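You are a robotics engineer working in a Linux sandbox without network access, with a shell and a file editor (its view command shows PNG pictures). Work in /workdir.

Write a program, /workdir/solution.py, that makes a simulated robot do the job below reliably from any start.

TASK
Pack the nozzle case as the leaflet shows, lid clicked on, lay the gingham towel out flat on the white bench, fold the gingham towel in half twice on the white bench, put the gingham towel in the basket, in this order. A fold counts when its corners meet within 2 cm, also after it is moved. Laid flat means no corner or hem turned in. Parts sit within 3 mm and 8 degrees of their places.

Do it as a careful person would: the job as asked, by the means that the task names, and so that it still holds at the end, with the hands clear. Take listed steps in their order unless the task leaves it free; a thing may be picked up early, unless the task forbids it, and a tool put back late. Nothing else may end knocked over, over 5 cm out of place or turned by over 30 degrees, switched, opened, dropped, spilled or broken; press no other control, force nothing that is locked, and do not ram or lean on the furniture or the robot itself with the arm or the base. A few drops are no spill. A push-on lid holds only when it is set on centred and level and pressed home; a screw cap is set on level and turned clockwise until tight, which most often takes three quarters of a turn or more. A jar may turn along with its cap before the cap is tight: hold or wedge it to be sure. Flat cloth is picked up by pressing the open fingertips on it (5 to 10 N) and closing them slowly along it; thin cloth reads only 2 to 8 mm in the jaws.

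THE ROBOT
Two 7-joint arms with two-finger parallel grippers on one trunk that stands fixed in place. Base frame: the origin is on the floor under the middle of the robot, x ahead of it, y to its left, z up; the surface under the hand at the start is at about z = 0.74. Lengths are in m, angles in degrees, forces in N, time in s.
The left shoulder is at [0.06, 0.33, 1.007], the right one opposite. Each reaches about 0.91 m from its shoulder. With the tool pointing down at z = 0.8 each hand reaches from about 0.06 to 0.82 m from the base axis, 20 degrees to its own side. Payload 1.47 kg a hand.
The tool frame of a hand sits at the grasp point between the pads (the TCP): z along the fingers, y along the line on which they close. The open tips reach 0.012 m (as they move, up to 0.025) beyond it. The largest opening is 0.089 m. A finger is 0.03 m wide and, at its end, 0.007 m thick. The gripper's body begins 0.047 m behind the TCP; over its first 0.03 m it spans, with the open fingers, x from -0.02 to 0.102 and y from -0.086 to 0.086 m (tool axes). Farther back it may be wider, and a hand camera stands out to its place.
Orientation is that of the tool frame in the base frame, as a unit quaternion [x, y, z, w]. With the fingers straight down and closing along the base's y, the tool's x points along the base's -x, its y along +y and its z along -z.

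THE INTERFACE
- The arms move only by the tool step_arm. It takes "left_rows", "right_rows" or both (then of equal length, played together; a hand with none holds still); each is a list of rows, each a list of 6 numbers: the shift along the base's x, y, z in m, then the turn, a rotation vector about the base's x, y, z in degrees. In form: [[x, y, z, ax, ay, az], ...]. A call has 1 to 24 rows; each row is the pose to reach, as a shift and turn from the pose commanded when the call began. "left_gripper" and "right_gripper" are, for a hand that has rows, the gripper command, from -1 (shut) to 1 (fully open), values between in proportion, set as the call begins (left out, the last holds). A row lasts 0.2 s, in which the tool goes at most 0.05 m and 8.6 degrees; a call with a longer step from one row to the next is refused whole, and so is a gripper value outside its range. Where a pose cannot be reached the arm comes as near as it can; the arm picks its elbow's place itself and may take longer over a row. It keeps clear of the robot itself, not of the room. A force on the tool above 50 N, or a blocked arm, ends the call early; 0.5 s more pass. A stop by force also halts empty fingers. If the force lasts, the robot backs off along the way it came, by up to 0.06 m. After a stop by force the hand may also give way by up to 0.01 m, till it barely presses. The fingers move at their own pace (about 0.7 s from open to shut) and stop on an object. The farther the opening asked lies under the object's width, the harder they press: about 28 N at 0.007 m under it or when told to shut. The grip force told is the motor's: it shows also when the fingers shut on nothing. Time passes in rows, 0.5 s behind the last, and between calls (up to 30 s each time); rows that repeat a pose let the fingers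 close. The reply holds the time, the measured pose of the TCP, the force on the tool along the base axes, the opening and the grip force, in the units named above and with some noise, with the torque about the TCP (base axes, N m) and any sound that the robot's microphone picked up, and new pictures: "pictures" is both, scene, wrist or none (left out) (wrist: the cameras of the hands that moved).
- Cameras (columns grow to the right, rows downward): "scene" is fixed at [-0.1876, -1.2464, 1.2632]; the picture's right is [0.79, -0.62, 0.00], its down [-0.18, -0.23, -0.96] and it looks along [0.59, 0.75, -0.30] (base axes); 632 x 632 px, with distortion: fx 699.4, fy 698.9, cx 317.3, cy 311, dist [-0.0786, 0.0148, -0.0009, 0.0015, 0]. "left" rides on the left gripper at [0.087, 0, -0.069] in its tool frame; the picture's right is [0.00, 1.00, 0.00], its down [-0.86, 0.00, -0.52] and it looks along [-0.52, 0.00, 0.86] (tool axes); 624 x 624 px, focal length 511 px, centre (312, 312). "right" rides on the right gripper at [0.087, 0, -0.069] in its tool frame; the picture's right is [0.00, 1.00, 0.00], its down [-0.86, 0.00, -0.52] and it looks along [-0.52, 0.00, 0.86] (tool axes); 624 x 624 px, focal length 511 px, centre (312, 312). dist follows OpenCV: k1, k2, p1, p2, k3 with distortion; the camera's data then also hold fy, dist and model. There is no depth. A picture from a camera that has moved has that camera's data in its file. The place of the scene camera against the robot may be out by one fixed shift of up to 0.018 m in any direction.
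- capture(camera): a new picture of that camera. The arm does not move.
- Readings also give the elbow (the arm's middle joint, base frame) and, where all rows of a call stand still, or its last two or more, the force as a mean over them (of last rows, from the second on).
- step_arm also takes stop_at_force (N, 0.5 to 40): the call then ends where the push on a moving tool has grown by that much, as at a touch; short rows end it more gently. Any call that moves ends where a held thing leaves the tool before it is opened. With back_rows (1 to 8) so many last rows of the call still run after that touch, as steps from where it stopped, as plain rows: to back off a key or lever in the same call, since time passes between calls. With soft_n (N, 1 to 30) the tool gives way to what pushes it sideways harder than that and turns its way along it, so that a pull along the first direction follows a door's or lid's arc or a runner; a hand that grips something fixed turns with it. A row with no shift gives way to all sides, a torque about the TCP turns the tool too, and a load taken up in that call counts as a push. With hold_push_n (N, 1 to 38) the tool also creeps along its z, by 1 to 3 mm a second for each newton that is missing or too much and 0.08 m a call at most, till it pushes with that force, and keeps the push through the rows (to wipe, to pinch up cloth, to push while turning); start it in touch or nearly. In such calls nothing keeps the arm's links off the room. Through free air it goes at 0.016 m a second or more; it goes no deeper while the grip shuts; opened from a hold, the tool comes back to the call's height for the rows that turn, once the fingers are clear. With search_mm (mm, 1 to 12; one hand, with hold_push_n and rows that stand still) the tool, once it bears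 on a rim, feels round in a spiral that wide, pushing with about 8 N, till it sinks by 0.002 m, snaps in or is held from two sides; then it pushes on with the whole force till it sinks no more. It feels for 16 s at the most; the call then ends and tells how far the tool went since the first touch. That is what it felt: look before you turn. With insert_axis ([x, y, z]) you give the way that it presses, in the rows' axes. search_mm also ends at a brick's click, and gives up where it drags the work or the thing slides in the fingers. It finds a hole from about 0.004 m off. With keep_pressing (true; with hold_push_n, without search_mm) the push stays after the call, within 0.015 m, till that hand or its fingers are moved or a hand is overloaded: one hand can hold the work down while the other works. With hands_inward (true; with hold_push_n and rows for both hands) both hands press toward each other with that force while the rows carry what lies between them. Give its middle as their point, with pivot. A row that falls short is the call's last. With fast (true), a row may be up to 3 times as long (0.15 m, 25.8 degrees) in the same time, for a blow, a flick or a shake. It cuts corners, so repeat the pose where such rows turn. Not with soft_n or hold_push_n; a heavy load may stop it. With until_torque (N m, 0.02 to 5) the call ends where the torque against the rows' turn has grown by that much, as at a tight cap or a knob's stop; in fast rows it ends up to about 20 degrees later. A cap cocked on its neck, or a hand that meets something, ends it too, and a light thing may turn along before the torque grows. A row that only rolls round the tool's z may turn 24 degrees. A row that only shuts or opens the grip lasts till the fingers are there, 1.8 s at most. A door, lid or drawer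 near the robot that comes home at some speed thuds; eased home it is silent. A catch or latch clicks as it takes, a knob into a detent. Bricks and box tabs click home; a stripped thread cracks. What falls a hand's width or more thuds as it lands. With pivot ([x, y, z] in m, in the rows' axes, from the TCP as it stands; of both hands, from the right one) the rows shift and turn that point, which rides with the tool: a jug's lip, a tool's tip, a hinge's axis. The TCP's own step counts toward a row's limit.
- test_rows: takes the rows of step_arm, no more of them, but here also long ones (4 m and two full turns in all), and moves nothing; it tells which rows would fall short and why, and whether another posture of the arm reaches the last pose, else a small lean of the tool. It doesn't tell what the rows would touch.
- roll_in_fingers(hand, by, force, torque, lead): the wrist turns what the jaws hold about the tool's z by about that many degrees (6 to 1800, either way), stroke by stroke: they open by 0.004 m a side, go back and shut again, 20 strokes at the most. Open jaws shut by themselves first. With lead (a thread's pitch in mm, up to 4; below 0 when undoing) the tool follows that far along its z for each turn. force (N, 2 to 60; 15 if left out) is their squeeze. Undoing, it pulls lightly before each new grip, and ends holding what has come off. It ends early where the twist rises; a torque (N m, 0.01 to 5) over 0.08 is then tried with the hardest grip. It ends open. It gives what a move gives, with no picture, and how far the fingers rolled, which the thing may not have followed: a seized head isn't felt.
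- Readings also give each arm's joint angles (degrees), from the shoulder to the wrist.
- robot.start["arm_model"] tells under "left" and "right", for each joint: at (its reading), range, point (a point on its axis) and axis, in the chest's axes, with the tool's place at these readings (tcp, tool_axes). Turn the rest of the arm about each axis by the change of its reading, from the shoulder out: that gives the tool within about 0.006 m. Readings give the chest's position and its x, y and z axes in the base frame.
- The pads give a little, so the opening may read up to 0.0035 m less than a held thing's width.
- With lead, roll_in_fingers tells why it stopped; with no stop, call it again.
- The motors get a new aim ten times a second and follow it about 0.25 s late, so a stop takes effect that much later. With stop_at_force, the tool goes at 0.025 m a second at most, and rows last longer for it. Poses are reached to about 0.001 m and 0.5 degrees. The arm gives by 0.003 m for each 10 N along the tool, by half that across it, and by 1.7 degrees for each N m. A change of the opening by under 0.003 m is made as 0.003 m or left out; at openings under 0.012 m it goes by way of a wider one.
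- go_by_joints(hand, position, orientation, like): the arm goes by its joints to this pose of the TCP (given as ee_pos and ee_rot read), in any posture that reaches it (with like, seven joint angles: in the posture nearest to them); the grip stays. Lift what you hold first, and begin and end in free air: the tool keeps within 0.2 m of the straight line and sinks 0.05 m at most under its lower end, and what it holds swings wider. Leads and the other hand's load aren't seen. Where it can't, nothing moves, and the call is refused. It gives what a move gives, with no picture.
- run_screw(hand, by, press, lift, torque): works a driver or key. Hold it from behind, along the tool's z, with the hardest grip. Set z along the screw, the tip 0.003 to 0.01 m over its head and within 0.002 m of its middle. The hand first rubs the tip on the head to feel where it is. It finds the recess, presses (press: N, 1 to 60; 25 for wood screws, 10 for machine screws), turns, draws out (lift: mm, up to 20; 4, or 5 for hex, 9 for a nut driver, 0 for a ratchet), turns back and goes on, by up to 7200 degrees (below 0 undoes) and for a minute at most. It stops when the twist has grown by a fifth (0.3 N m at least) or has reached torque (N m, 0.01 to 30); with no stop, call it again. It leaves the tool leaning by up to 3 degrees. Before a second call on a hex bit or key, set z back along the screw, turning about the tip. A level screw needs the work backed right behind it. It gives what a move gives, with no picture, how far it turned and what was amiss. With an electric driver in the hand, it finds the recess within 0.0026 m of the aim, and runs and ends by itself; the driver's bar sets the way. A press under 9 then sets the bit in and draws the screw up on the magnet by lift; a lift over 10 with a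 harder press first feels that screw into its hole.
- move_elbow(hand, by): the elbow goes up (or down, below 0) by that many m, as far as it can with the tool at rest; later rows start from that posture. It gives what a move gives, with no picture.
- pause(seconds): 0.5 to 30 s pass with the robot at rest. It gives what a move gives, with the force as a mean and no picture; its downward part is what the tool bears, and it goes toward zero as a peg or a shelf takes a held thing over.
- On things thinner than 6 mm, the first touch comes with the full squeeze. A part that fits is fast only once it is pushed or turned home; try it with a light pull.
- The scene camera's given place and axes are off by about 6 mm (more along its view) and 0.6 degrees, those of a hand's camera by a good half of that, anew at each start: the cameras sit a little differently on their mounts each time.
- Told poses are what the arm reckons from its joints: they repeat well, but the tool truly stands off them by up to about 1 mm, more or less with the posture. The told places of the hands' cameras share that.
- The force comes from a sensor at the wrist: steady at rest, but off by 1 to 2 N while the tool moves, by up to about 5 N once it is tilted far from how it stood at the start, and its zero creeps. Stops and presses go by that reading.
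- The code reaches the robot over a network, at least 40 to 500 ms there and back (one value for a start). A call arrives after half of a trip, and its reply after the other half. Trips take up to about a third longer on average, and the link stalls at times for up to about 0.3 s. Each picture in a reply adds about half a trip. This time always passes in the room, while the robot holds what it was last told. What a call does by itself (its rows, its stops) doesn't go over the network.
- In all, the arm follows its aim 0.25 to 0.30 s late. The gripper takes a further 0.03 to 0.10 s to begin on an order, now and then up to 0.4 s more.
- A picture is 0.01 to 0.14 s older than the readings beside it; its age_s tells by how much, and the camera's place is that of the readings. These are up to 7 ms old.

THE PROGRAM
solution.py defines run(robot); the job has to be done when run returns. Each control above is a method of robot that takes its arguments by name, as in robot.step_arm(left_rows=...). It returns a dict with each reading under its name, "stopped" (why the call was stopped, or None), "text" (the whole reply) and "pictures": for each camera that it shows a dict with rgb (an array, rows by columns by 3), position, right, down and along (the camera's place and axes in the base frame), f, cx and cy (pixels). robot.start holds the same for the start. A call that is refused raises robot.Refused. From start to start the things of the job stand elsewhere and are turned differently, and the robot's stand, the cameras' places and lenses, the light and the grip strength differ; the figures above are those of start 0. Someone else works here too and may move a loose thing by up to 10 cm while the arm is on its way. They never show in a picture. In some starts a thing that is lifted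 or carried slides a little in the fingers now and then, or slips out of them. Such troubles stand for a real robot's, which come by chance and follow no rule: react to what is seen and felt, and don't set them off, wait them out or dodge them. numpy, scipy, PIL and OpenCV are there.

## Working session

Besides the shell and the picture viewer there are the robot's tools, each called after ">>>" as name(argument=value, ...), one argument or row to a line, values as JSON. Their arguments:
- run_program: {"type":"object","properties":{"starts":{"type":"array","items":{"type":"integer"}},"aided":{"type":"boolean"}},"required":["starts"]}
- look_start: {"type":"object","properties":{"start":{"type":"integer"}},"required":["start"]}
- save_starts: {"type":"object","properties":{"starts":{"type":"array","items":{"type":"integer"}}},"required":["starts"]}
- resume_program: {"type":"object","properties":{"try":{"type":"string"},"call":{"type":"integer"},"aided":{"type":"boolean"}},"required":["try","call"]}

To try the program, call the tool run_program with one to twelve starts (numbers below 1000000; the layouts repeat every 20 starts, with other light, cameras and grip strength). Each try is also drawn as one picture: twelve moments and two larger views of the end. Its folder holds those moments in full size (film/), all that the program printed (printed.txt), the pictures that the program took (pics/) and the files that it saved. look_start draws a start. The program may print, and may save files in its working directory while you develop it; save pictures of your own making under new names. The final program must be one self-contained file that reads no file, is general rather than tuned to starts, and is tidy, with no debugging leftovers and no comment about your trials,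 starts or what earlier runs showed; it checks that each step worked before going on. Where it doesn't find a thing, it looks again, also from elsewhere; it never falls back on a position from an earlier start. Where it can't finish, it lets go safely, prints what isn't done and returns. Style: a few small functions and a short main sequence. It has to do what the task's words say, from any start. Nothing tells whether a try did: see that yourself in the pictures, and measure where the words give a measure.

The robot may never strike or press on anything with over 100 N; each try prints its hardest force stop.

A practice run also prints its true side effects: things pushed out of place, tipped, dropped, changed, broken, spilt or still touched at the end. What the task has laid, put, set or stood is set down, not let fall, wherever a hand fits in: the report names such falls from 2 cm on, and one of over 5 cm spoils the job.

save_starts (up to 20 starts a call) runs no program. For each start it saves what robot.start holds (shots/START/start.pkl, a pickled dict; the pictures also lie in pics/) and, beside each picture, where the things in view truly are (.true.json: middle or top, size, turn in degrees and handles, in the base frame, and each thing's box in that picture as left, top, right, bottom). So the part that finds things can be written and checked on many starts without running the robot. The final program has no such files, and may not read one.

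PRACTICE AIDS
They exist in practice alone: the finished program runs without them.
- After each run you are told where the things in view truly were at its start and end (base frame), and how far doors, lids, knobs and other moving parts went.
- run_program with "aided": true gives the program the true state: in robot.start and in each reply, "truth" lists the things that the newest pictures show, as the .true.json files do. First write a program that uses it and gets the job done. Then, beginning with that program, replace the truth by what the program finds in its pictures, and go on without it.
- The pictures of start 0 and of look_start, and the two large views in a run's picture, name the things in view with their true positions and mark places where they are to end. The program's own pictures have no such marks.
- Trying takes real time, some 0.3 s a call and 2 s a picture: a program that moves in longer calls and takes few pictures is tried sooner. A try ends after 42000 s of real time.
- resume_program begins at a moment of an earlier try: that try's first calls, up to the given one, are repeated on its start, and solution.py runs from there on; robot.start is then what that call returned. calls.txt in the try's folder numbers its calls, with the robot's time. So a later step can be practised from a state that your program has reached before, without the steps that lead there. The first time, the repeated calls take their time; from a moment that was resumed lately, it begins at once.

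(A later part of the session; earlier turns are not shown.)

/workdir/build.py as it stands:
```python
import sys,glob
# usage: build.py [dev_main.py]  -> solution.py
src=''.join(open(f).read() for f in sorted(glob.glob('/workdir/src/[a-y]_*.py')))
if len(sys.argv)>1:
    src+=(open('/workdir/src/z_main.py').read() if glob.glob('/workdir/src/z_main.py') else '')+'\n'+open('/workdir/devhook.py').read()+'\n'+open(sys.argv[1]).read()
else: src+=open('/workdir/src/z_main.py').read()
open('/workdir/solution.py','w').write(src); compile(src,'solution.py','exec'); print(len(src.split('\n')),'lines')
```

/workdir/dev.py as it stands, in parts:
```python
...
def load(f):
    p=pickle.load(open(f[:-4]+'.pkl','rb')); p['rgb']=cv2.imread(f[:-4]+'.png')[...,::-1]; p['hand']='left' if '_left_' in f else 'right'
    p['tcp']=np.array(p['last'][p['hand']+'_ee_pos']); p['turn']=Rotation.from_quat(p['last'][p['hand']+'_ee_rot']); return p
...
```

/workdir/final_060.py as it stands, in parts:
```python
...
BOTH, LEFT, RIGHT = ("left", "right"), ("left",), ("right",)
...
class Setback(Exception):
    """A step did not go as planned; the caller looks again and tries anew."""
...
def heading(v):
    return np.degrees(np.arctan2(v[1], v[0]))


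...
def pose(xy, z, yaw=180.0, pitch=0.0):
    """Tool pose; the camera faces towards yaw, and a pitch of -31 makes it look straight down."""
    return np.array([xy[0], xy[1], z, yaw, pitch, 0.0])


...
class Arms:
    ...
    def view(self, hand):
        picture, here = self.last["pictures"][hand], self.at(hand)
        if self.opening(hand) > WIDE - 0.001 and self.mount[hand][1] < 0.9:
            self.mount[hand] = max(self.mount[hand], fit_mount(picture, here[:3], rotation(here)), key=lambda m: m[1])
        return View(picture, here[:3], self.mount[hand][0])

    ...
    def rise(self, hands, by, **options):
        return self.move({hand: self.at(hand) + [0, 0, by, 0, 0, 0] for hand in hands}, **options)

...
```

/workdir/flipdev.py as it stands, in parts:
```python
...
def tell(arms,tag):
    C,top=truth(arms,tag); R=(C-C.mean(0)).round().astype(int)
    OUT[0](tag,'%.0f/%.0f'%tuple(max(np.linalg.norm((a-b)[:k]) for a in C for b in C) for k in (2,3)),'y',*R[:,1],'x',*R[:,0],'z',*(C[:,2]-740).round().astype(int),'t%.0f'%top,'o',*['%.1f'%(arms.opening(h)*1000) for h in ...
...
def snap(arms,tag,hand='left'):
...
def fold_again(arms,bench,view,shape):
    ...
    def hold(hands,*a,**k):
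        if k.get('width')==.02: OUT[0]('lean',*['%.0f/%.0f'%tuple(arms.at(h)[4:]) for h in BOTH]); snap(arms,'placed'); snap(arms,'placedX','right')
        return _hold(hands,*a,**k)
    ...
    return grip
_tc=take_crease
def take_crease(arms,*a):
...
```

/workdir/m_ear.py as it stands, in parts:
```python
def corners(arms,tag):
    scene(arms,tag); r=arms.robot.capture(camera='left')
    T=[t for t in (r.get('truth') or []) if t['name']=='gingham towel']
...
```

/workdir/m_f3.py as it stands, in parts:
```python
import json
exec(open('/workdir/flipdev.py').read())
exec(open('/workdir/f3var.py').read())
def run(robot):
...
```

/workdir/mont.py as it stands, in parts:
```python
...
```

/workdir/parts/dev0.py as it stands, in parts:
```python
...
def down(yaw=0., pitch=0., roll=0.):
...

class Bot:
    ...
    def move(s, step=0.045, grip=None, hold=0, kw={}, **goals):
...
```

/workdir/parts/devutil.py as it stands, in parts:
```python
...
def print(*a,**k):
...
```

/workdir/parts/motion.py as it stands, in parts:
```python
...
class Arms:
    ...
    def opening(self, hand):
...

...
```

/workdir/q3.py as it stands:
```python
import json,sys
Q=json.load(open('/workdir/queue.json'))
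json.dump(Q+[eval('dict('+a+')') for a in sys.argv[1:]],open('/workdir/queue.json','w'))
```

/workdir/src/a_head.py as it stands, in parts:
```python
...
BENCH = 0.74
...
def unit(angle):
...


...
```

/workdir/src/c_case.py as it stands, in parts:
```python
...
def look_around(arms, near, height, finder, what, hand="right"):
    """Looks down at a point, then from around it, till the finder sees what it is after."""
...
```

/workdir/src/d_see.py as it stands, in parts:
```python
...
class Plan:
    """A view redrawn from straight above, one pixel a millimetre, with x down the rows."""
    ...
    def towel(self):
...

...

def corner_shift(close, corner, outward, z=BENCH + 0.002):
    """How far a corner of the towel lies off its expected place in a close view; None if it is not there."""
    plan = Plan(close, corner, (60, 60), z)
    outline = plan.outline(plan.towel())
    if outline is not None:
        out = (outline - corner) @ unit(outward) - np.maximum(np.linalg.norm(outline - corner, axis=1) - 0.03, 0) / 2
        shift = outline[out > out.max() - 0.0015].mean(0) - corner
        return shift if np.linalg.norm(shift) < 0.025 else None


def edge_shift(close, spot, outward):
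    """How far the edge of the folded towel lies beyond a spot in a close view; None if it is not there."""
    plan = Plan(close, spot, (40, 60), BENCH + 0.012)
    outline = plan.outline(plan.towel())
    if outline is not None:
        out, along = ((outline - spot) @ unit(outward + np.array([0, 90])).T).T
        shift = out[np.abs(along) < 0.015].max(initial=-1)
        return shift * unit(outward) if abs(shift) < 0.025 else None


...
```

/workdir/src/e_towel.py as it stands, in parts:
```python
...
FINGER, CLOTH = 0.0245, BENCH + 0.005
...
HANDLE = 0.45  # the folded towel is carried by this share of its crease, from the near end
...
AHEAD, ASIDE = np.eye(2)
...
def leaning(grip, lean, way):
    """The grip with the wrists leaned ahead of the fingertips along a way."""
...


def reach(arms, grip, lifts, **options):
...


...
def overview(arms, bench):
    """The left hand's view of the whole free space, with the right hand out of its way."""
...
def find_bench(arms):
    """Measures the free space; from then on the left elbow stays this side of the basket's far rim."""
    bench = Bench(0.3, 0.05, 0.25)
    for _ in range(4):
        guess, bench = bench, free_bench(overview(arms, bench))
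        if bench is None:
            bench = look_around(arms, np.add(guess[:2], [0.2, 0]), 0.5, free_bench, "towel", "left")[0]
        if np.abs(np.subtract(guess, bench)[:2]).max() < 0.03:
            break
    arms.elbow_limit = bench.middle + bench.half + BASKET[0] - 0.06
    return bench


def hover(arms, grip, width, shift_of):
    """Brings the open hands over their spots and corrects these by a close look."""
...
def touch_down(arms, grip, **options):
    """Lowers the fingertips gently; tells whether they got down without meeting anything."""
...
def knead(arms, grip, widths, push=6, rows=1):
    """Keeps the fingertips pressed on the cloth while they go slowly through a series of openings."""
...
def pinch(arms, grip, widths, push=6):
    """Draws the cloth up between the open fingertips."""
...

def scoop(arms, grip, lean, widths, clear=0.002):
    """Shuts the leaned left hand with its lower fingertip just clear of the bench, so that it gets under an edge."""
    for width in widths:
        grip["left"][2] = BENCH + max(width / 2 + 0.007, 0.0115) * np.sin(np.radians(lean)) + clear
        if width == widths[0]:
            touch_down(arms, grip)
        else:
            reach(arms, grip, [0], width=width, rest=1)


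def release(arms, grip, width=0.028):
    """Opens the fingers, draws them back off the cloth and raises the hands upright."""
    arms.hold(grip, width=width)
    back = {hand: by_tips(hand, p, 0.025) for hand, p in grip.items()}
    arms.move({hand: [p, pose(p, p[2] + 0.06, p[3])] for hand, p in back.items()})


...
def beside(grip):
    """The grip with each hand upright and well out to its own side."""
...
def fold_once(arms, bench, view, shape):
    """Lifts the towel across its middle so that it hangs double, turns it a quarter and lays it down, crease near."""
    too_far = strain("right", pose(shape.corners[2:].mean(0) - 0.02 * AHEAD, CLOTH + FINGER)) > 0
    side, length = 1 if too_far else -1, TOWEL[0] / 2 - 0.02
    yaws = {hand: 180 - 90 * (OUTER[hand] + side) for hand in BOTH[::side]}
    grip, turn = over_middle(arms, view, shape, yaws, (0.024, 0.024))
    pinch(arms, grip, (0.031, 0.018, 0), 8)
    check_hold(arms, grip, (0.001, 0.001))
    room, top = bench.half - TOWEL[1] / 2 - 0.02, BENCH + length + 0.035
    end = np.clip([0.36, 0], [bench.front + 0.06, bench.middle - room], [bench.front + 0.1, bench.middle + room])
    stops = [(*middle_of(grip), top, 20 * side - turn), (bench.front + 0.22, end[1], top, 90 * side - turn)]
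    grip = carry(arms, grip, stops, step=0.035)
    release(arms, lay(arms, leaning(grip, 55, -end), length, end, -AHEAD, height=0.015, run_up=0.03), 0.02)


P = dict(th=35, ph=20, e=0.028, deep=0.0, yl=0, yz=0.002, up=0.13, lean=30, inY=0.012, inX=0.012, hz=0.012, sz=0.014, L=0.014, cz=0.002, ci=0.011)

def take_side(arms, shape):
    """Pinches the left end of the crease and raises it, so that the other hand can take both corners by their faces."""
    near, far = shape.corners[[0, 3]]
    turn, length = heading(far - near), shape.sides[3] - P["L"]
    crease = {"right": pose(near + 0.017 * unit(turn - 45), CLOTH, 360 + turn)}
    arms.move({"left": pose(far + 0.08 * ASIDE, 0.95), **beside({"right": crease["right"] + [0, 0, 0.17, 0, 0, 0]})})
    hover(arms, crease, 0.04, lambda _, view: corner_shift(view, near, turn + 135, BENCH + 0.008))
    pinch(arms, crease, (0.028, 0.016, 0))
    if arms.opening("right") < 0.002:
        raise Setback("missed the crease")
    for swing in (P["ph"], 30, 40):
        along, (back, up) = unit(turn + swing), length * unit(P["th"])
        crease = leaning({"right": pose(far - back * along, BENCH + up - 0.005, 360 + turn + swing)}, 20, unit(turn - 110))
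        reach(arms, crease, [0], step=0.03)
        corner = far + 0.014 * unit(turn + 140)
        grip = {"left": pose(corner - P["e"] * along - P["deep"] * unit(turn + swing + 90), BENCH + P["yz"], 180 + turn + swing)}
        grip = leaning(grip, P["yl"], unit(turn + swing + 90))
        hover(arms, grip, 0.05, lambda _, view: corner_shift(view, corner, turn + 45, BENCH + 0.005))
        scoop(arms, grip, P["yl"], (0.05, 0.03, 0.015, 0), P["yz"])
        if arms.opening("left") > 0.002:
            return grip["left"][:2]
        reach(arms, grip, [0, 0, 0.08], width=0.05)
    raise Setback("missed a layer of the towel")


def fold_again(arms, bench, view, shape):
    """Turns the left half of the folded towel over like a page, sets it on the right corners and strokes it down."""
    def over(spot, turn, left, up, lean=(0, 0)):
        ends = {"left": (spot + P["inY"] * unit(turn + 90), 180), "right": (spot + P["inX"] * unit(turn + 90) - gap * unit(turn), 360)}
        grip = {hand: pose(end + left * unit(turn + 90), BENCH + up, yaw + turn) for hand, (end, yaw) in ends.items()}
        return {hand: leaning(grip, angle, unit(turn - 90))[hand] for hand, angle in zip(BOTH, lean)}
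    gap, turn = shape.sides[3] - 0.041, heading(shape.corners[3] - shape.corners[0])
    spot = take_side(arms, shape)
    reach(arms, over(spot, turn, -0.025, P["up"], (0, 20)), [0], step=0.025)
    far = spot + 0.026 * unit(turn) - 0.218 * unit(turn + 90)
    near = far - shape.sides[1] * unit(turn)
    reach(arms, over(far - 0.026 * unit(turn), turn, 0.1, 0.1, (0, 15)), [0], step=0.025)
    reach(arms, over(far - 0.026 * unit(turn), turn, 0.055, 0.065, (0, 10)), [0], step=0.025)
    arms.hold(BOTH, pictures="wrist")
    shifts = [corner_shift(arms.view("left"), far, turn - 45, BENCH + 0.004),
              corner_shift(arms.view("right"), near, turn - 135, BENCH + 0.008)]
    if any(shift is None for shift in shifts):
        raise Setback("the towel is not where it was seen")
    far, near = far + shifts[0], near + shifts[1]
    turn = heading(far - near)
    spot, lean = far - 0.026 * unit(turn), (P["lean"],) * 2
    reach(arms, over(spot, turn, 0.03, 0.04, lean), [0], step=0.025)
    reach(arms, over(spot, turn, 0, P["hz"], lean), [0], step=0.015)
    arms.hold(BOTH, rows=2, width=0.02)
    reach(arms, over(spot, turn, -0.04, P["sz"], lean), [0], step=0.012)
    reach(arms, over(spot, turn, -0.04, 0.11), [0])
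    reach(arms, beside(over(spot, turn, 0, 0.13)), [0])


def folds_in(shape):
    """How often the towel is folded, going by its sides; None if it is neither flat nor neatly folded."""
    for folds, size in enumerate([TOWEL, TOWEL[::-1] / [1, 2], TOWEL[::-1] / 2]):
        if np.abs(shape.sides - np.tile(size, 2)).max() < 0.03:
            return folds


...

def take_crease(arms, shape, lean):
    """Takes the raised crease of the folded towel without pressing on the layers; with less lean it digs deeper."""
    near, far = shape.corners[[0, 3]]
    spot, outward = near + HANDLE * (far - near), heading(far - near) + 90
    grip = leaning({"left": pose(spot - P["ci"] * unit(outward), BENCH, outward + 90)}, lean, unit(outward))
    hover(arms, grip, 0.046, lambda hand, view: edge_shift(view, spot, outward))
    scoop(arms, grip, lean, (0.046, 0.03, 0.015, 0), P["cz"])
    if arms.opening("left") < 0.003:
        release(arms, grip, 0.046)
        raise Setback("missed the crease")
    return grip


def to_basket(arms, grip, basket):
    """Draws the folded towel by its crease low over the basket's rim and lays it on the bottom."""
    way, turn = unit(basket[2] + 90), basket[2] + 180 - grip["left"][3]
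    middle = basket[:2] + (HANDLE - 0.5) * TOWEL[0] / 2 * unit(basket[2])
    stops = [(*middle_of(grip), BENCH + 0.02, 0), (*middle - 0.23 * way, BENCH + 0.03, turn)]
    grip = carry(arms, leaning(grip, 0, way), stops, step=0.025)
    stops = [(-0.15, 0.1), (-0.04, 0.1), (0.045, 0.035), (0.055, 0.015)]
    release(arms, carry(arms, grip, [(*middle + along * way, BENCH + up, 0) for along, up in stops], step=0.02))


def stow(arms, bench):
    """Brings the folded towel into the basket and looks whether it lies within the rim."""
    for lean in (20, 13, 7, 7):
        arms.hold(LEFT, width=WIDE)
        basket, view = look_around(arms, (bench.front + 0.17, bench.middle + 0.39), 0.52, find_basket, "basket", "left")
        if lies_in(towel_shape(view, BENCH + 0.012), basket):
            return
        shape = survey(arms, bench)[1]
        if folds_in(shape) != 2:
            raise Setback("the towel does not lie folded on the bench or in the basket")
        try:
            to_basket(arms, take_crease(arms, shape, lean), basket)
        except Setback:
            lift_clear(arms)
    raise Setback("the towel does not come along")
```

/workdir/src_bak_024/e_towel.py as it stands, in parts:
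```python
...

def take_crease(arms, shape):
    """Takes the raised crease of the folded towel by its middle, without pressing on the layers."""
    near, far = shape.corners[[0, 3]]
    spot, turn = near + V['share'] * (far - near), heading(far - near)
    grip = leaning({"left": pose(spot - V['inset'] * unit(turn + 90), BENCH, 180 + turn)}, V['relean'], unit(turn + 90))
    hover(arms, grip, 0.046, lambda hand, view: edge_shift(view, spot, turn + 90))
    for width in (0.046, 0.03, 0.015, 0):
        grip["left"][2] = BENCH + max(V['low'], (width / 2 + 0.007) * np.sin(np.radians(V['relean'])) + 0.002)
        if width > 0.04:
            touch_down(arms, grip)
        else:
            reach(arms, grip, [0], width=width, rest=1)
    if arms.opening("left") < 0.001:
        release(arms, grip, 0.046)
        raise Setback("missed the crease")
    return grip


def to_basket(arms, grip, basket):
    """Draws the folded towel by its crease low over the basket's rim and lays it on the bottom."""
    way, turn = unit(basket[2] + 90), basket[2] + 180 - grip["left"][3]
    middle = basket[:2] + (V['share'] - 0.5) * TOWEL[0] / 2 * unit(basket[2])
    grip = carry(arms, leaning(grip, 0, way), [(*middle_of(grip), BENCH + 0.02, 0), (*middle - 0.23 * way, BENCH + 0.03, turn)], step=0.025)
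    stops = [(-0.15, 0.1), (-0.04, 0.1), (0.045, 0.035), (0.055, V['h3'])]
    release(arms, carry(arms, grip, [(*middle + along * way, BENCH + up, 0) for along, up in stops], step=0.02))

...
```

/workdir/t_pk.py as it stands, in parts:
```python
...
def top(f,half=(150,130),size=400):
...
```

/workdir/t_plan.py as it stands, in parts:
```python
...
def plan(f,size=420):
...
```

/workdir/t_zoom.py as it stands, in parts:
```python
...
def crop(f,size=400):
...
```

```bash
cd /workdir && python3 - <<'E'
s=open('src/d_see.py').read()
s=s.replace('''def corner_shift(close, corner, outward, z=BENCH + 0.002):''','''def corner_shift(close, corner, outward, z=BENCH + 0.002, within=0.025):''')
s=s.replace('''    plan = Plan(close, corner, (60, 60), z)
    outline = plan.outline(plan.towel())
    if outline is not None:
        out = (outline - corner) @ unit(outward) - np.maximum(np.linalg.norm(outline - corner, axis=1) - 0.03, 0) / 2
        shift = outline[out > out.max() - 0.0015].mean(0) - corner
        return shift if np.linalg.norm(shift) < 0.025 else None''','''    plan = Plan(close, corner, (int(1000 * within) + 35,) * 2, z)
    outline = plan.outline(plan.towel())
    if outline is not None:
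        astray = np.maximum(np.linalg.norm(outline - corner, axis=1) - within - 0.005, 0)
        out = (outline - corner) @ unit(outward) - astray / 2
        shift = outline[out > out.max() - 0.0015].mean(0) - corner
        return shift if np.linalg.norm(shift) < within else None''')
open('src/d_see.py','w').write(s)
s=open('src/e_towel.py').read()
s=s.replace('turn - 45, BENCH + 0.004)','turn - 45, BENCH + 0.004, 0.05)').replace('turn - 135, BENCH + 0.008)]','turn - 135, BENCH + 0.008, 0.05)]').replace('0.218 * unit','0.232 * unit')
open('src/e_towel.py','w').write(s)
E
echo '[]' > queue.json; python3 build.py m_f3.py && B="bench=(.35,.0115,.255)" && python3 q3.py "$B,yl=30,stow=1,film=1,ci=.007,cz=.004,inY=.008" "$B,yl=30,deep=-.005,e=.034,lean=45,inY=.008"; python3 t_ws.py 5 240 130,560,26,598 all 079 080
```

```text
1190 lines
```

View /workdir/v/a.png

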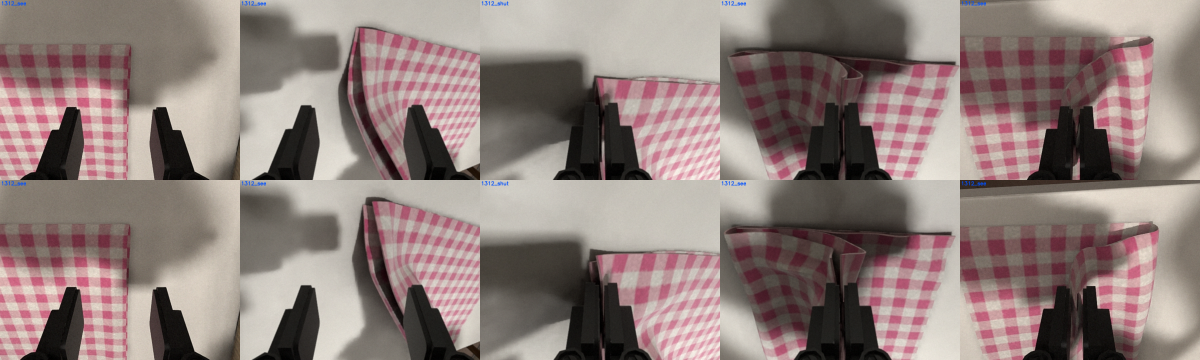

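>>> resume_program(
  try="060_start1312",
  call=319,
  aided=true,
)

```text
start 1312: the program ran to its end; ended at 690 s after 118 calls; force stops 0; side effects: none; picture: runs/081_start1312/film.png
truly, at the start (base frame, m): nozzle case middle [0.605, -0.347, 0.76], turned -91.0 degrees; large piping nozzle middle [0.521, -0.281, 0.764], turned -91.0 degrees; large piping nozzle middle [0.455, -0.323, 0.764], turned -91.0 degrees; large piping nozzle middle [0.52, -0.367, 0.764], turned -91.0 degrees; large piping nozzle middle [0.454, -0.409, 0.764], turned -91.0 degrees; small piping nozzle middle [0.456, -0.28, 0.759], turned -91.0 degrees; small piping nozzle middle [0.52, -0.324, 0.759], turned -91.0 degrees; small piping nozzle middle [0.455, -0.366, 0.759], turned -91.0 degrees; small piping nozzle middle [0.519, -0.41, 0.759], turned -91.0 degrees; nozzle case lid middle [0.69, -0.348, 0.769], turned -91.0 degrees; gingham towel middle [0.554, -0.027, 0.762], its own corners [[0.541, -0.003, 0.741], [0.623, -0.15, 0.745], [0.474, -0.132, 0.741], [0.517, 0.143, 0.761]], 21% lying open; white bench top [0.696, -0.005, 0.74], turned -90.0 degrees; basket top [0.534, 0.402, 0.745], turned -83.0 degrees; draining tray middle [0.565, -0.346, 0.744], turned -91.0 degrees
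truly, at the end (base frame, m): nozzle case middle [0.612, -0.346, 0.76], turned -92.0 degrees; large piping nozzle middle [0.625, -0.291, 0.776], turned -92.0 degrees; large piping nozzle middle [0.623, -0.366, 0.776], turned -89.0 degrees; large piping nozzle middle [0.624, -0.327, 0.776], turned -90.0 degrees; large piping nozzle middle [0.622, -0.401, 0.776], turned -89.0 degrees; small piping nozzle middle [0.597, -0.364, 0.771], turned -89.0 degrees; small piping nozzle middle [0.598, -0.327, 0.771], turned -89.0 degrees; small piping nozzle middle [0.596, -0.4, 0.771], turned -100.0 degrees; small piping nozzle middle [0.6, -0.29, 0.771], turned -91.0 degrees; nozzle case lid middle [0.612, -0.346, 0.776], turned -92.0 degrees; gingham towel middle [0.487, -0.009, 0.743], its own corners [[0.594, -0.09, 0.75], [0.595, -0.08, 0.757], [0.595, -0.09, 0.741], [0.597, -0.092, 0.749]], 26% lying open; white bench top [0.696, -0.005, 0.74], turned -90.0 degrees; draining tray middle [0.562, -0.346, 0.744], turned -91.0 degrees; basket middle [0.534, 0.402, 0.762], turned -83.0 degrees; nozzle leaflet middle [0.863, -0.004, 0.873], turned -85.0 degrees
{'bench': [0.35, 0.0115, 0.255], 'yl': 30, 'stow': 1, 'film': 1, 'ci': 0.007, 'cz': 0.004, 'inY': 0.008}
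once 315/315 y 156 158 -157 -157 x 4 3 -5 -3 z 2 1 1 7 t12 o 88.8 88.8
shut 23,8,10 19,10,3 o 2.4 7.3
lean -7/-26 -0/30
seen (-6,0|) (-2,3|-0,3) (-22,-10|2,3) (-24,13|)
laid 10/22 y 0 7 -3 -3 x -1 -1 0 1 z 17 21 1 14 t21 o 20.0 20.0
SETBACK the towel does not come along
```

>>> resume_program(
  try="060_start1312",
  call=319,
  aided=true,
)

```text
start 1312: the program ran to its end; ended at 574 s after 42 calls; force stops 0; side effects: none; picture: runs/082_start1312/film.png
truly, at the start (base frame, m): nozzle case middle [0.605, -0.347, 0.76], turned -91.0 degrees; large piping nozzle middle [0.521, -0.281, 0.764], turned -91.0 degrees; large piping nozzle middle [0.455, -0.323, 0.764], turned -91.0 degrees; large piping nozzle middle [0.52, -0.367, 0.764], turned -91.0 degrees; large piping nozzle middle [0.454, -0.409, 0.764], turned -91.0 degrees; small piping nozzle middle [0.456, -0.28, 0.759], turned -91.0 degrees; small piping nozzle middle [0.52, -0.324, 0.759], turned -91.0 degrees; small piping nozzle middle [0.455, -0.366, 0.759], turned -91.0 degrees; small piping nozzle middle [0.519, -0.41, 0.759], turned -91.0 degrees; nozzle case lid middle [0.69, -0.348, 0.769], turned -91.0 degrees; gingham towel middle [0.554, -0.027, 0.762], its own corners [[0.541, -0.003, 0.741], [0.623, -0.15, 0.745], [0.474, -0.132, 0.741], [0.517, 0.143, 0.761]], 21% lying open; white bench top [0.696, -0.005, 0.74], turned -90.0 degrees; basket top [0.534, 0.402, 0.745], turned -83.0 degrees; draining tray middle [0.565, -0.346, 0.744], turned -91.0 degrees
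truly, at the end (base frame, m): nozzle case middle [0.612, -0.346, 0.76], turned -92.0 degrees; large piping nozzle middle [0.625, -0.291, 0.776], turned -92.0 degrees; large piping nozzle middle [0.623, -0.366, 0.776], turned -89.0 degrees; large piping nozzle middle [0.624, -0.327, 0.776], turned -90.0 degrees; large piping nozzle middle [0.622, -0.401, 0.776], turned -89.0 degrees; small piping nozzle middle [0.597, -0.364, 0.771], turned -89.0 degrees; small piping nozzle middle [0.598, -0.327, 0.771], turned -89.0 degrees; small piping nozzle middle [0.596, -0.4, 0.771], turned -100.0 degrees; small piping nozzle middle [0.6, -0.29, 0.771], turned -91.0 degrees; nozzle case lid middle [0.612, -0.346, 0.776], turned -92.0 degrees; gingham towel middle [0.482, -0.058, 0.743], its own corners [[0.593, -0.14, 0.75], [0.595, -0.126, 0.747], [0.588, -0.138, 0.741], [0.591, -0.141, 0.746]], 26% lying open; white bench top [0.696, -0.005, 0.74], turned -90.0 degrees; basket top [0.534, 0.402, 0.745], turned -83.0 degrees; nozzle leaflet middle [0.863, -0.004, 0.873], turned -85.0 degrees; draining tray middle [0.562, -0.346, 0.744], turned -91.0 degrees; basket middle [0.534, 0.402, 0.762], turned -83.0 degrees
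{'bench': [0.35, 0.0115, 0.255], 'yl': 30, 'deep': -0.005, 'e': 0.034, 'lean': 45, 'inY': 0.008}
once 315/315 y 156 158 -157 -157 x 4 3 -5 -3 z 2 1 1 7 t12 o 88.8 88.8
shut 29,10,8 23,9,3 o 2.7 7.3
lean -16/-34 0/45
seen (-6,0|) (-2,1|0,1) (-16,-11|1,2) (-18,7|)
laid 16/16 y -4 10 -2 -5 x 1 3 -4 -1 z 10 7 1 6 t20 o 19.7 19.7
```

```bash
cd /workdir
grep -n "w0.000\|w0.015\|w0.030" runs/081*/log.txt | cut -c1-140 | tail -13; python3 - <<'E'
import cv2,glob,numpy as np
from t_pk import top
from t_zoom import crop
d=glob.glob('runs/081*')[0]; e=glob.glob('runs/082*')[0]
def w(f): 
    im=cv2.imread(f)[150:480,147:477]; return np.clip(im*(215/np.percentile(im,97)),0,255).astype(np.uint8)
ims=[w(glob.glob(d+'/w*placed.png')[0]),crop(glob.glob(d+'/*laid.png')[0]),top(sorted(glob.glob(d+'/*overview.png'))[1]),top(sorted(glob.glob(d+'/*overview.png'))[-1]),w(glob.glob(e+'/w*placed.png')[0])]
P=sorted(glob.glob(d+'/pics/*_left.png')); print([p[-12:-9] for p in P])
cv2.imwrite('v/a.png',np.hstack([cv2.resize(i,(300,300),interpolation=cv2.INTER_AREA) for i in ims]))
E
```

```text
29:    554.7 l[0.5949, 0.1652, 0.7694]y199 F[0.6, -0.2, 2.5] o2.4 e[0.25, 0.32, 1.24] w0.000  
49:    601.6 l[0.482, 0.0759, 0.774]y176 F[0.6, 0.4, -0.1] o29.7 e[0.21, 0.29, 1.26] w0.030  
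50:    602.7 l[0.4825, 0.0745, 0.7729]y176 F[0.4, 0.0, -0.1] o14.3 e[0.21, 0.29, 1.26] w0.015  
51:    603.7 l[0.4825, 0.0743, 0.7705]y176 F[0.5, 0.1, -0.2] o0.0 e[0.21, 0.29, 1.26] w0.000  
66:    629.5 l[0.4813, 0.069, 0.7728]y176 F[0.6, 0.0, -0.2] o30.5 e[0.19, 0.25, 1.26] w0.030  
67:    630.5 l[0.4816, 0.069, 0.7706]y176 F[0.4, -0.2, -0.1] o15.1 e[0.19, 0.25, 1.26] w0.015  
68:    631.6 l[0.4819, 0.0688, 0.7707]y176 F[0.2, 0.2, 1.7] o1.1 e[0.19, 0.25, 1.26] w0.000  
83:    657.0 l[0.4825, 0.0685, 0.7715]y176 F[0.5, -0.1, -0.1] o29.7 e[0.19, 0.24, 1.26] w0.030  
84:    658.1 l[0.4818, 0.0699, 0.7703]y176 F[0.5, 0.0, 0.2] o14.9 e[0.19, 0.24, 1.26] w0.015  
85:    659.1 l[0.4828, 0.0693, 0.7696]y176 F[0.0, -0.2, 0.5] o0.8 e[0.19, 0.24, 1.26] w0.000  
100:    683.1 l[0.4821, 0.0712, 0.7709]y175 F[0.2, 0.2, -0.1] o30.0 e[0.21, 0.28, 1.26] w0.030  
101:    684.2 l[0.4821, 0.0712, 0.7709]y175 F[0.2, 0.1, 0.0] o14.9 e[0.21, 0.28, 1.26] w0.015  
102:    685.2 l[0.4824, 0.0711, 0.7697]y175 F[0.4, -0.2, 1.5] o1.1 e[0.21, 0.28, 1.26] w0.000  
['371', '387', '394', '399', '404', '413', '418', '421', '434', '437', '440', '453', '457', '460', '472', '477', '480']
```

View /workdir/v/a.png

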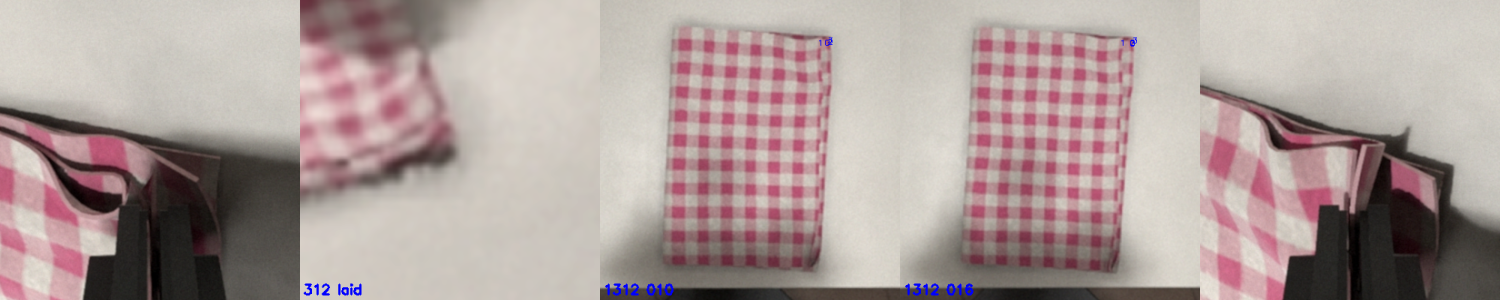

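```bash
cd /workdir && python3 - <<'E'
s=open('src/e_towel.py').read()
a=s.index('def fold_again'); b=s.index('def folds_in')
new='''def along_side(near, far, inward, up, leans=(0, 0), pitch=0, inset=0.026):
    """A grip at both ends of a side of the folded towel, so far inside it and so high, the wrists leaned outwards."""
    turn = heading(far - near)
    ends = [far - inset * unit(turn), near + 0.015 * unit(turn)]
    return {hand: np.r_[end + inward * unit(turn + 90), BENCH + up, turn + yaw, [way * pitch, way * lean]]
            for hand, end, yaw, way, lean in zip(BOTH, ends, (180, 360), (-1, 1), leans)}


def fold_again(arms, bench, view, shape):
    """Turns the left half of the folded towel over like a page, sets it on the right corners and strokes it down."""
    far = take_side(arms, shape)
    side = shape.corners[0] - shape.corners[3]
    far = np.array([max(far[0], shape.corners[3, 0] - 0.01), min(bench.middle, 0.02) - 0.01])
    near = far + side
    for stop in [(0.24, 0.13, (-15, 25)), (0.12, 0.105, (0, 20), 10), (0.06, 0.07, (5, 15), 10)]:
        reach(arms, along_side(near, far, *stop), [0], step=0.025)
    arms.hold(BOTH, pictures="wrist")
    shifts = [corner_shift(arms.view("left"), far, heading(side) + 135, BENCH + 0.004, 0.05),
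              corner_shift(arms.view("right"), near, heading(side) + 45, BENCH + 0.008, 0.05)]
    if any(shift is None for shift in shifts):
        raise Setback("the towel is not where it was seen")
    far, near = far + shifts[0], near + shifts[1]
    near = far + np.linalg.norm(side) * unit(heading(near - far))
    leans = (P["lean"], P["leanX"])
    for inward, up in ((0.035, 0.04), (P["inY"], P["hz"])):
        grip = along_side(near, far, inward, up, leans, P["yp"])
        reach(arms, grip, [0], step=0.015)
    release(arms, {hand: p + [0, 0, 0.004, 0, 0, 0] for hand, p in grip.items()}, 0.018)
    mark(arms, "released")
    touch_down(arms, along_side(near, far, 0.05, P["sz"], inset=0.012), width=0)
    reach(arms, along_side(near, far, 0.004, P["sz"], inset=0.012), [0], step=0.012)
    arms.hold(BOTH, rows=5, hold_push_n=P["pat"])
    arms.rise(BOTH, 0.06)
    reach(arms, beside(along_side(near, far, 0, 0.13)), [0])


def mark(arms, tag):
    pass


'''
s=s[:a]+new+s[b:]
s=s.replace('return grip["left"][:2]\n','return grip["left"][:2] + 0.026 * unit(turn)\n')
s=s.replace('yl=0,','yl=30,').replace('lean=30, inY=0.012, inX=0.012, hz=0.012, sz=0.014','lean=45, leanX=30, yp=20, pat=5, inY=0.01, hz=0.017, sz=0.013').replace('e=0.028, deep=0.0','e=0.032, deep=-0.003')
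s=s.replace("end = np.clip([0.36, 0], [bench.front + 0.06, bench.middle - room], [bench.front + 0.1, bench.middle + room])","end = np.clip([0.36, 0.04], [bench.front + 0.07, bench.middle - room], [bench.front + 0.1, bench.middle - 0.015])")
open('src/e_towel.py','w').write(s)
s=open('flipdev.py').read()
s=s.replace("if k.get('width')==.02:","if k.get('width')==.018:")+'''
def mark(arms,tag): tell(arms,tag); snap(arms,tag); snap(arms,tag+'X','right')
'''
open('flipdev.py','w').write(s)
E
echo '[]' > queue.json; python3 build.py m_f3.py && B="bench=(.35,.0115,.255)" && python3 q3.py "$B,stow=1,film=1"; python3 - <<'E'
import sys; sys.path.insert(0,'/workdir')
exec(open('/workdir/final_060.py').read())
g={'left':pose((0,0),0,180),'right':pose((0,0),0,360)}
print(leaning(g,30,np.array([0,-1])),leaning(g,20,np.array([-1,0])))
E
```

```text
1201 lines
{'left': array([ 0.0000000e+00,  0.0000000e+00,  0.0000000e+00,  1.8000000e+02,
        1.8369702e-15, -3.0000000e+01]), 'right': array([ 0.0000000e+00,  0.0000000e+00,  0.0000000e+00,  3.6000000e+02,
       -5.5109106e-15,  3.0000000e+01])} {'left': array([ 0.0000000e+00,  0.0000000e+00,  0.0000000e+00,  1.8000000e+02,
       -2.0000000e+01, -2.4492936e-15]), 'right': array([0.0000000e+00, 0.0000000e+00, 0.0000000e+00, 3.6000000e+02,
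       2.0000000e+01, 4.8985872e-15])}
```

>>> resume_program(
  try="060_start1312",
  call=319,
  aided=true,
)

```text
start 1312: the program ran to its end; ended at 628 s after 93 calls; force stops 0; side effects: none; picture: runs/083_start1312/film.png
truly, at the start (base frame, m): nozzle case middle [0.605, -0.347, 0.76], turned -91.0 degrees; large piping nozzle middle [0.521, -0.281, 0.764], turned -91.0 degrees; large piping nozzle middle [0.455, -0.323, 0.764], turned -91.0 degrees; large piping nozzle middle [0.52, -0.367, 0.764], turned -91.0 degrees; large piping nozzle middle [0.454, -0.409, 0.764], turned -91.0 degrees; small piping nozzle middle [0.456, -0.28, 0.759], turned -91.0 degrees; small piping nozzle middle [0.52, -0.324, 0.759], turned -91.0 degrees; small piping nozzle middle [0.455, -0.366, 0.759], turned -91.0 degrees; small piping nozzle middle [0.519, -0.41, 0.759], turned -91.0 degrees; nozzle case lid middle [0.69, -0.348, 0.769], turned -91.0 degrees; gingham towel middle [0.554, -0.027, 0.762], its own corners [[0.541, -0.003, 0.741], [0.623, -0.15, 0.745], [0.474, -0.132, 0.741], [0.517, 0.143, 0.761]], 21% lying open; white bench top [0.696, -0.005, 0.74], turned -90.0 degrees; basket top [0.534, 0.402, 0.745], turned -83.0 degrees; draining tray middle [0.565, -0.346, 0.744], turned -91.0 degrees
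truly, at the end (base frame, m): nozzle case middle [0.612, -0.346, 0.76], turned -92.0 degrees; large piping nozzle middle [0.625, -0.291, 0.776], turned -92.0 degrees; large piping nozzle middle [0.623, -0.366, 0.776], turned -89.0 degrees; large piping nozzle middle [0.624, -0.327, 0.776], turned -90.0 degrees; large piping nozzle middle [0.622, -0.401, 0.776], turned -89.0 degrees; small piping nozzle middle [0.597, -0.364, 0.771], turned -89.0 degrees; small piping nozzle middle [0.598, -0.327, 0.771], turned -89.0 degrees; small piping nozzle middle [0.596, -0.4, 0.771], turned -100.0 degrees; small piping nozzle middle [0.6, -0.29, 0.771], turned -91.0 degrees; nozzle case lid middle [0.612, -0.346, 0.776], turned -92.0 degrees; gingham towel middle [0.534, 0.387, 0.749], its own corners [[0.647, 0.313, 0.751], [0.649, 0.318, 0.752], [0.648, 0.316, 0.746], [0.65, 0.316, 0.75]], 25% lying open; white bench top [0.696, -0.005, 0.74], turned -90.0 degrees; basket top [0.535, 0.409, 0.745], turned -83.0 degrees; draining tray middle [0.562, -0.346, 0.744], turned -91.0 degrees; basket middle [0.535, 0.409, 0.762], turned -83.0 degrees
{'bench': [0.35, 0.0115, 0.255], 'stow': 1, 'film': 1}
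once 315/315 y 156 158 -157 -157 x 4 3 -5 -3 z 2 1 1 7 t12 o 88.8 88.8
shut 0,7,10 -1,10,6 o 2.7 7.3
lean -20/-45 20/30
released 5/9 y -2 -2 3 1 x -2 1 -1 1 z 6 8 1 6 t22 o 17.5 18.1
seen (-6,0|) (-1,2|-0,3) (-24,14|1,2) (-25,41|)
laid 19/19 y -8 -9 9 8 x -4 -3 2 5 z 1 3 1 4 t19 o 0.0 0.0
crease o 4.3
basket 5/6 y -3 2 0 0 x -2 0 0 2 z 11 12 6 10 t29 o 88.8 88.3
```

```bash
cd /workdir
python3 - <<'E'
import cv2,glob,numpy as np
from t_pk import top
from t_zoom import crop
d=glob.glob('runs/083*')[0]
def w(f): 
    im=cv2.imread(f)[130:520,117:507]; return np.clip(im*(215/np.percentile(im,97)),0,255).astype(np.uint8)
def sc(f):
    import pickle
    p=pickle.load(open(f[:-4]+'.pkl','rb')); im=cv2.imread(f); t=[t for t in p['truth'] if t['name']=='gingham towel'][0]
    q=(np.array(t['centre'])-p['position'])@np.array([p['right'],p['down'],p['along']]).T; c=p['f']*q[:2]/q[2]+[p['cx'],p['cy']]; h=70; s=300/2/h
    im=cv2.warpAffine(im,np.array([[s,0,150-s*c[0]],[0,s,150-s*c[1]]]),(300,300),flags=cv2.INTER_CUBIC); return np.clip(im*(215/np.percentile(im,95)),0,255).astype(np.uint8)
ims=[w(glob.glob(d+'/w*_%s.png'%t)[0]) for t in ('placed','released','placedX','releasedX')]+[top(sorted(glob.glob(d+'/*overview.png'))[1])]
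C=sorted(glob.glob(d+'/*scene_carry.png')); print(len(C)); ims+=[sc(f) for f in C[3:8]]; W=sorted(glob.glob(d+'/w*_c.png')); ims+=[cv2.imread(f) for f in W[1:]]+[top(sorted(glob.glob(d+'/*look_around.png'))[-1])]
ims=[cv2.resize(i,(240,240),interpolation=cv2.INTER_AREA) for i in ims]; ims+=[ims[0]*0]*(-len(ims)%5)
cv2.imwrite('v/a.png',np.vstack([np.hstack(ims[i:i+5]) for i in range(0,len(ims),5)]))
E
```

```text
9
```

View /workdir/v/a.png

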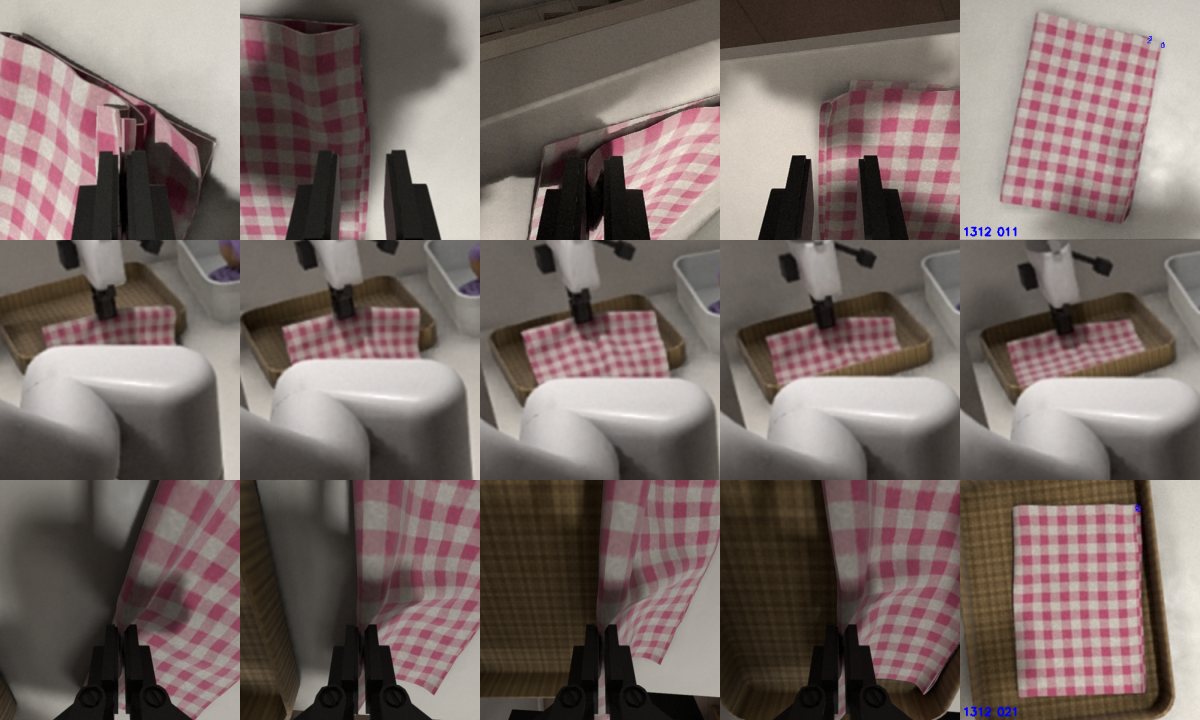

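```bash
cd /workdir && python3 - <<'E'
s=open('src/e_towel.py').read()
a=s.index('P = dict('); b=s.index('def folds_in')
new='''P = dict(th=35, e=0.032, deep=-0.003, pin=0.022, cl=12, push=4)


def take_corners(arms, corner, turn):
    """Scoops up both layers of a raised edge just short of its far corner; returns where that corner is, or None."""
    spot = corner - P["e"] * unit(turn) - P["deep"] * unit(turn + 90)
    grip = leaning({"left": pose(spot, BENCH, 180 + turn)}, 30, unit(turn + 90))
    hover(arms, grip, 0.05, lambda _, view: corner_shift(view, corner, turn + 25, BENCH + 0.005))
    for width in (0.05, 0.03, 0.015, 0):
        grip["left"][2] = BENCH + max(width / 4 + 0.0055, 0.008)
        if width == 0.05:
            touch_down(arms, grip)
        else:
            reach(arms, grip, [0], width=width, rest=1)
    if arms.opening("left") > 0.002:
        return corner + grip["left"][:2] - spot
    reach(arms, grip, [0, 0, 0.08], width=0.05)


def take_side(arms, shape):
    """Pinches the left end of the crease and raises it, so that the other hand can take the corners by their faces."""
    near, far = shape.corners[[0, 3]]
    turn, (back, up) = heading(far - near), (shape.sides[3] - 0.014) * unit(P["th"])
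    crease = {"right": pose(near + 0.017 * unit(turn - 45), CLOTH, 360 + turn)}
    arms.move({"left": pose(far + 0.08 * ASIDE, 0.95), "right": pose(near - 0.12 * ASIDE, 0.92, 360 + turn)})
    hover(arms, crease, 0.04, lambda _, view: corner_shift(view, near, turn + 135, BENCH + 0.008))
    pinch(arms, crease, (0.028, 0.016, 0))
    for swing in (20, 28, 35):
        if arms.opening("right") < 0.002:
            break
        raised = {"right": pose(far - back * unit(turn + swing), CLOTH + up - 0.01, 360 + turn + swing)}
        reach(arms, leaning(raised, 20, unit(turn - 110)), [0], step=0.03)
        with suppress(Setback):
            corner = take_corners(arms, far + 0.014 * unit(turn + 140), turn + swing)
            if corner is not None:
                return corner
    arms.move({"left": pose(far + 0.08 * ASIDE, 0.95)}, width=0.05)
    crease = leaning(crease, 20, ASIDE)
    reach(arms, crease, [0.01], step=0.025)
    release(arms, crease)
    raise Setback("missed a layer of the towel")


def along_side(near, far, inward, up, leans, pitch):
    """The grip on both ends of a side, so far to its left and so high, the wrists leaned to the right and back."""
    turn = heading(far - near)
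    ends = far - 0.026 * unit(turn), near + 0.015 * unit(turn)
    return {hand: np.r_[end + inward * unit(turn + 90), BENCH + up, turn + yaw, way * pitch, way * lean]
            for hand, end, yaw, way, lean in zip(BOTH, ends, (180, 360), (-1, 1), leans)}


def fold_again(arms, bench, view, shape):
    """Turns the left half of the folded towel over like a page and sets its corners on the right ones."""
    far = np.array([take_side(arms, shape)[0], min(bench.middle, 0.02)])
    near, turn = far + shape.corners[0] - shape.corners[3], heading(shape.corners[3] - shape.corners[0])
    for stop in [(0.22, 0.13, (-15, 25), 0), (0.12, 0.105, (0, 20), 10), (0.065, 0.07, (5, 15), 10)]:
        reach(arms, along_side(near, far, *stop), [0], step=0.025)
    arms.hold(BOTH, pictures="wrist")
    near, far = near - 0.015 * (AHEAD - ASIDE), far - 0.015 * AHEAD
    near_shift = corner_shift(arms.view("right"), near, turn - 135, BENCH + 0.008, 0.06)
    far_shift = corner_shift(arms.view("left"), far, turn - 45, BENCH + 0.004, 0.06)
    if near_shift is None or far_shift is None:
        raise Setback("the towel is not where it was seen")
    far = far + far_shift
    near = far + shape.sides[3] * unit(heading(near + near_shift - far))
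    for inward, up in ((0.035, 0.04), (0.011, 0.017)):
        reach(arms, along_side(near, far, inward, up, (45, 30), 20), [0], step=0.015)
    release(arms, along_side(near, far, 0.011, 0.021, (45, 30), 20), 0.018)
    reach(arms, beside(along_side(near, far, 0, 0.13, (0, 0), 0)), [0])


'''
s=s[:a]+new+s[b:]
a=s.index('def scoop'); b=s.index('def release(')
s=s[:a]+s[b:]
a=s.index('def take_crease'); b=s.index('def to_basket')
s=s[:a]+'''def take_crease(arms, shape):
    """Takes the crease by its faces: one finger pins the towel just inside it and the other turns it up."""
    near, far = shape.corners[[0, 3]]
    spot, outward, depth = near + HANDLE * (far - near), heading(far - near) + 90, P["pin"]
    for _ in range(3):
        grip = pose(spot + (0.018 - depth) * unit(outward), CLOTH + 0.001, outward + 90)
        grip = leaning({"left": grip}, P["cl"], unit(outward))
        hover(arms, grip, 0.036, lambda hand, view: edge_shift(view, spot, outward))
        pinch(arms, grip, (0.026, 0.015, 0), P["push"])
        reach(arms, grip, [0.004])
        thickness = arms.opening("left")
        mark(arms, "crease")
        if 0.003 < thickness < 0.009:
            return grip
        knead(arms, grip, (0.015, 0.026, 0.036), 3)
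        reach(arms, grip, [0.08])
        depth += 0.004 if thickness < 0.003 else -0.004
    raise Setback("missed the crease")


def mark(arms, tag):
    pass


'''+s[b:]
s=s.replace('for lean in (20, 13, 7, 7):','for _ in range(4):').replace('take_crease(arms, shape, lean)','take_crease(arms, shape)')
open('src/e_towel.py','w').write(s)
s=open('flipdev.py').read()
s=s.replace("def mark(arms,tag): tell(arms,tag); snap(arms,tag); snap(arms,tag+'X','right')","def mark(arms,tag): tell(arms,tag); snap(arms,tag)")
s=s[:s.index('_tc=take_crease')]+s[s.index('def mark'):]
open('flipdev.py','w').write(s)
s=open('src/d_see.py').read()
s=s.replace('(40, 60), BENCH + 0.012)','(40, 60), BENCH + 0.007)')
open('src/d_see.py','w').write(s)
E
echo '[]' > queue.json; python3 build.py m_f3.py && B="bench=(.35,.0115,.255)" && python3 q3.py "$B,stow=1"
```

```text
1205 lines
```

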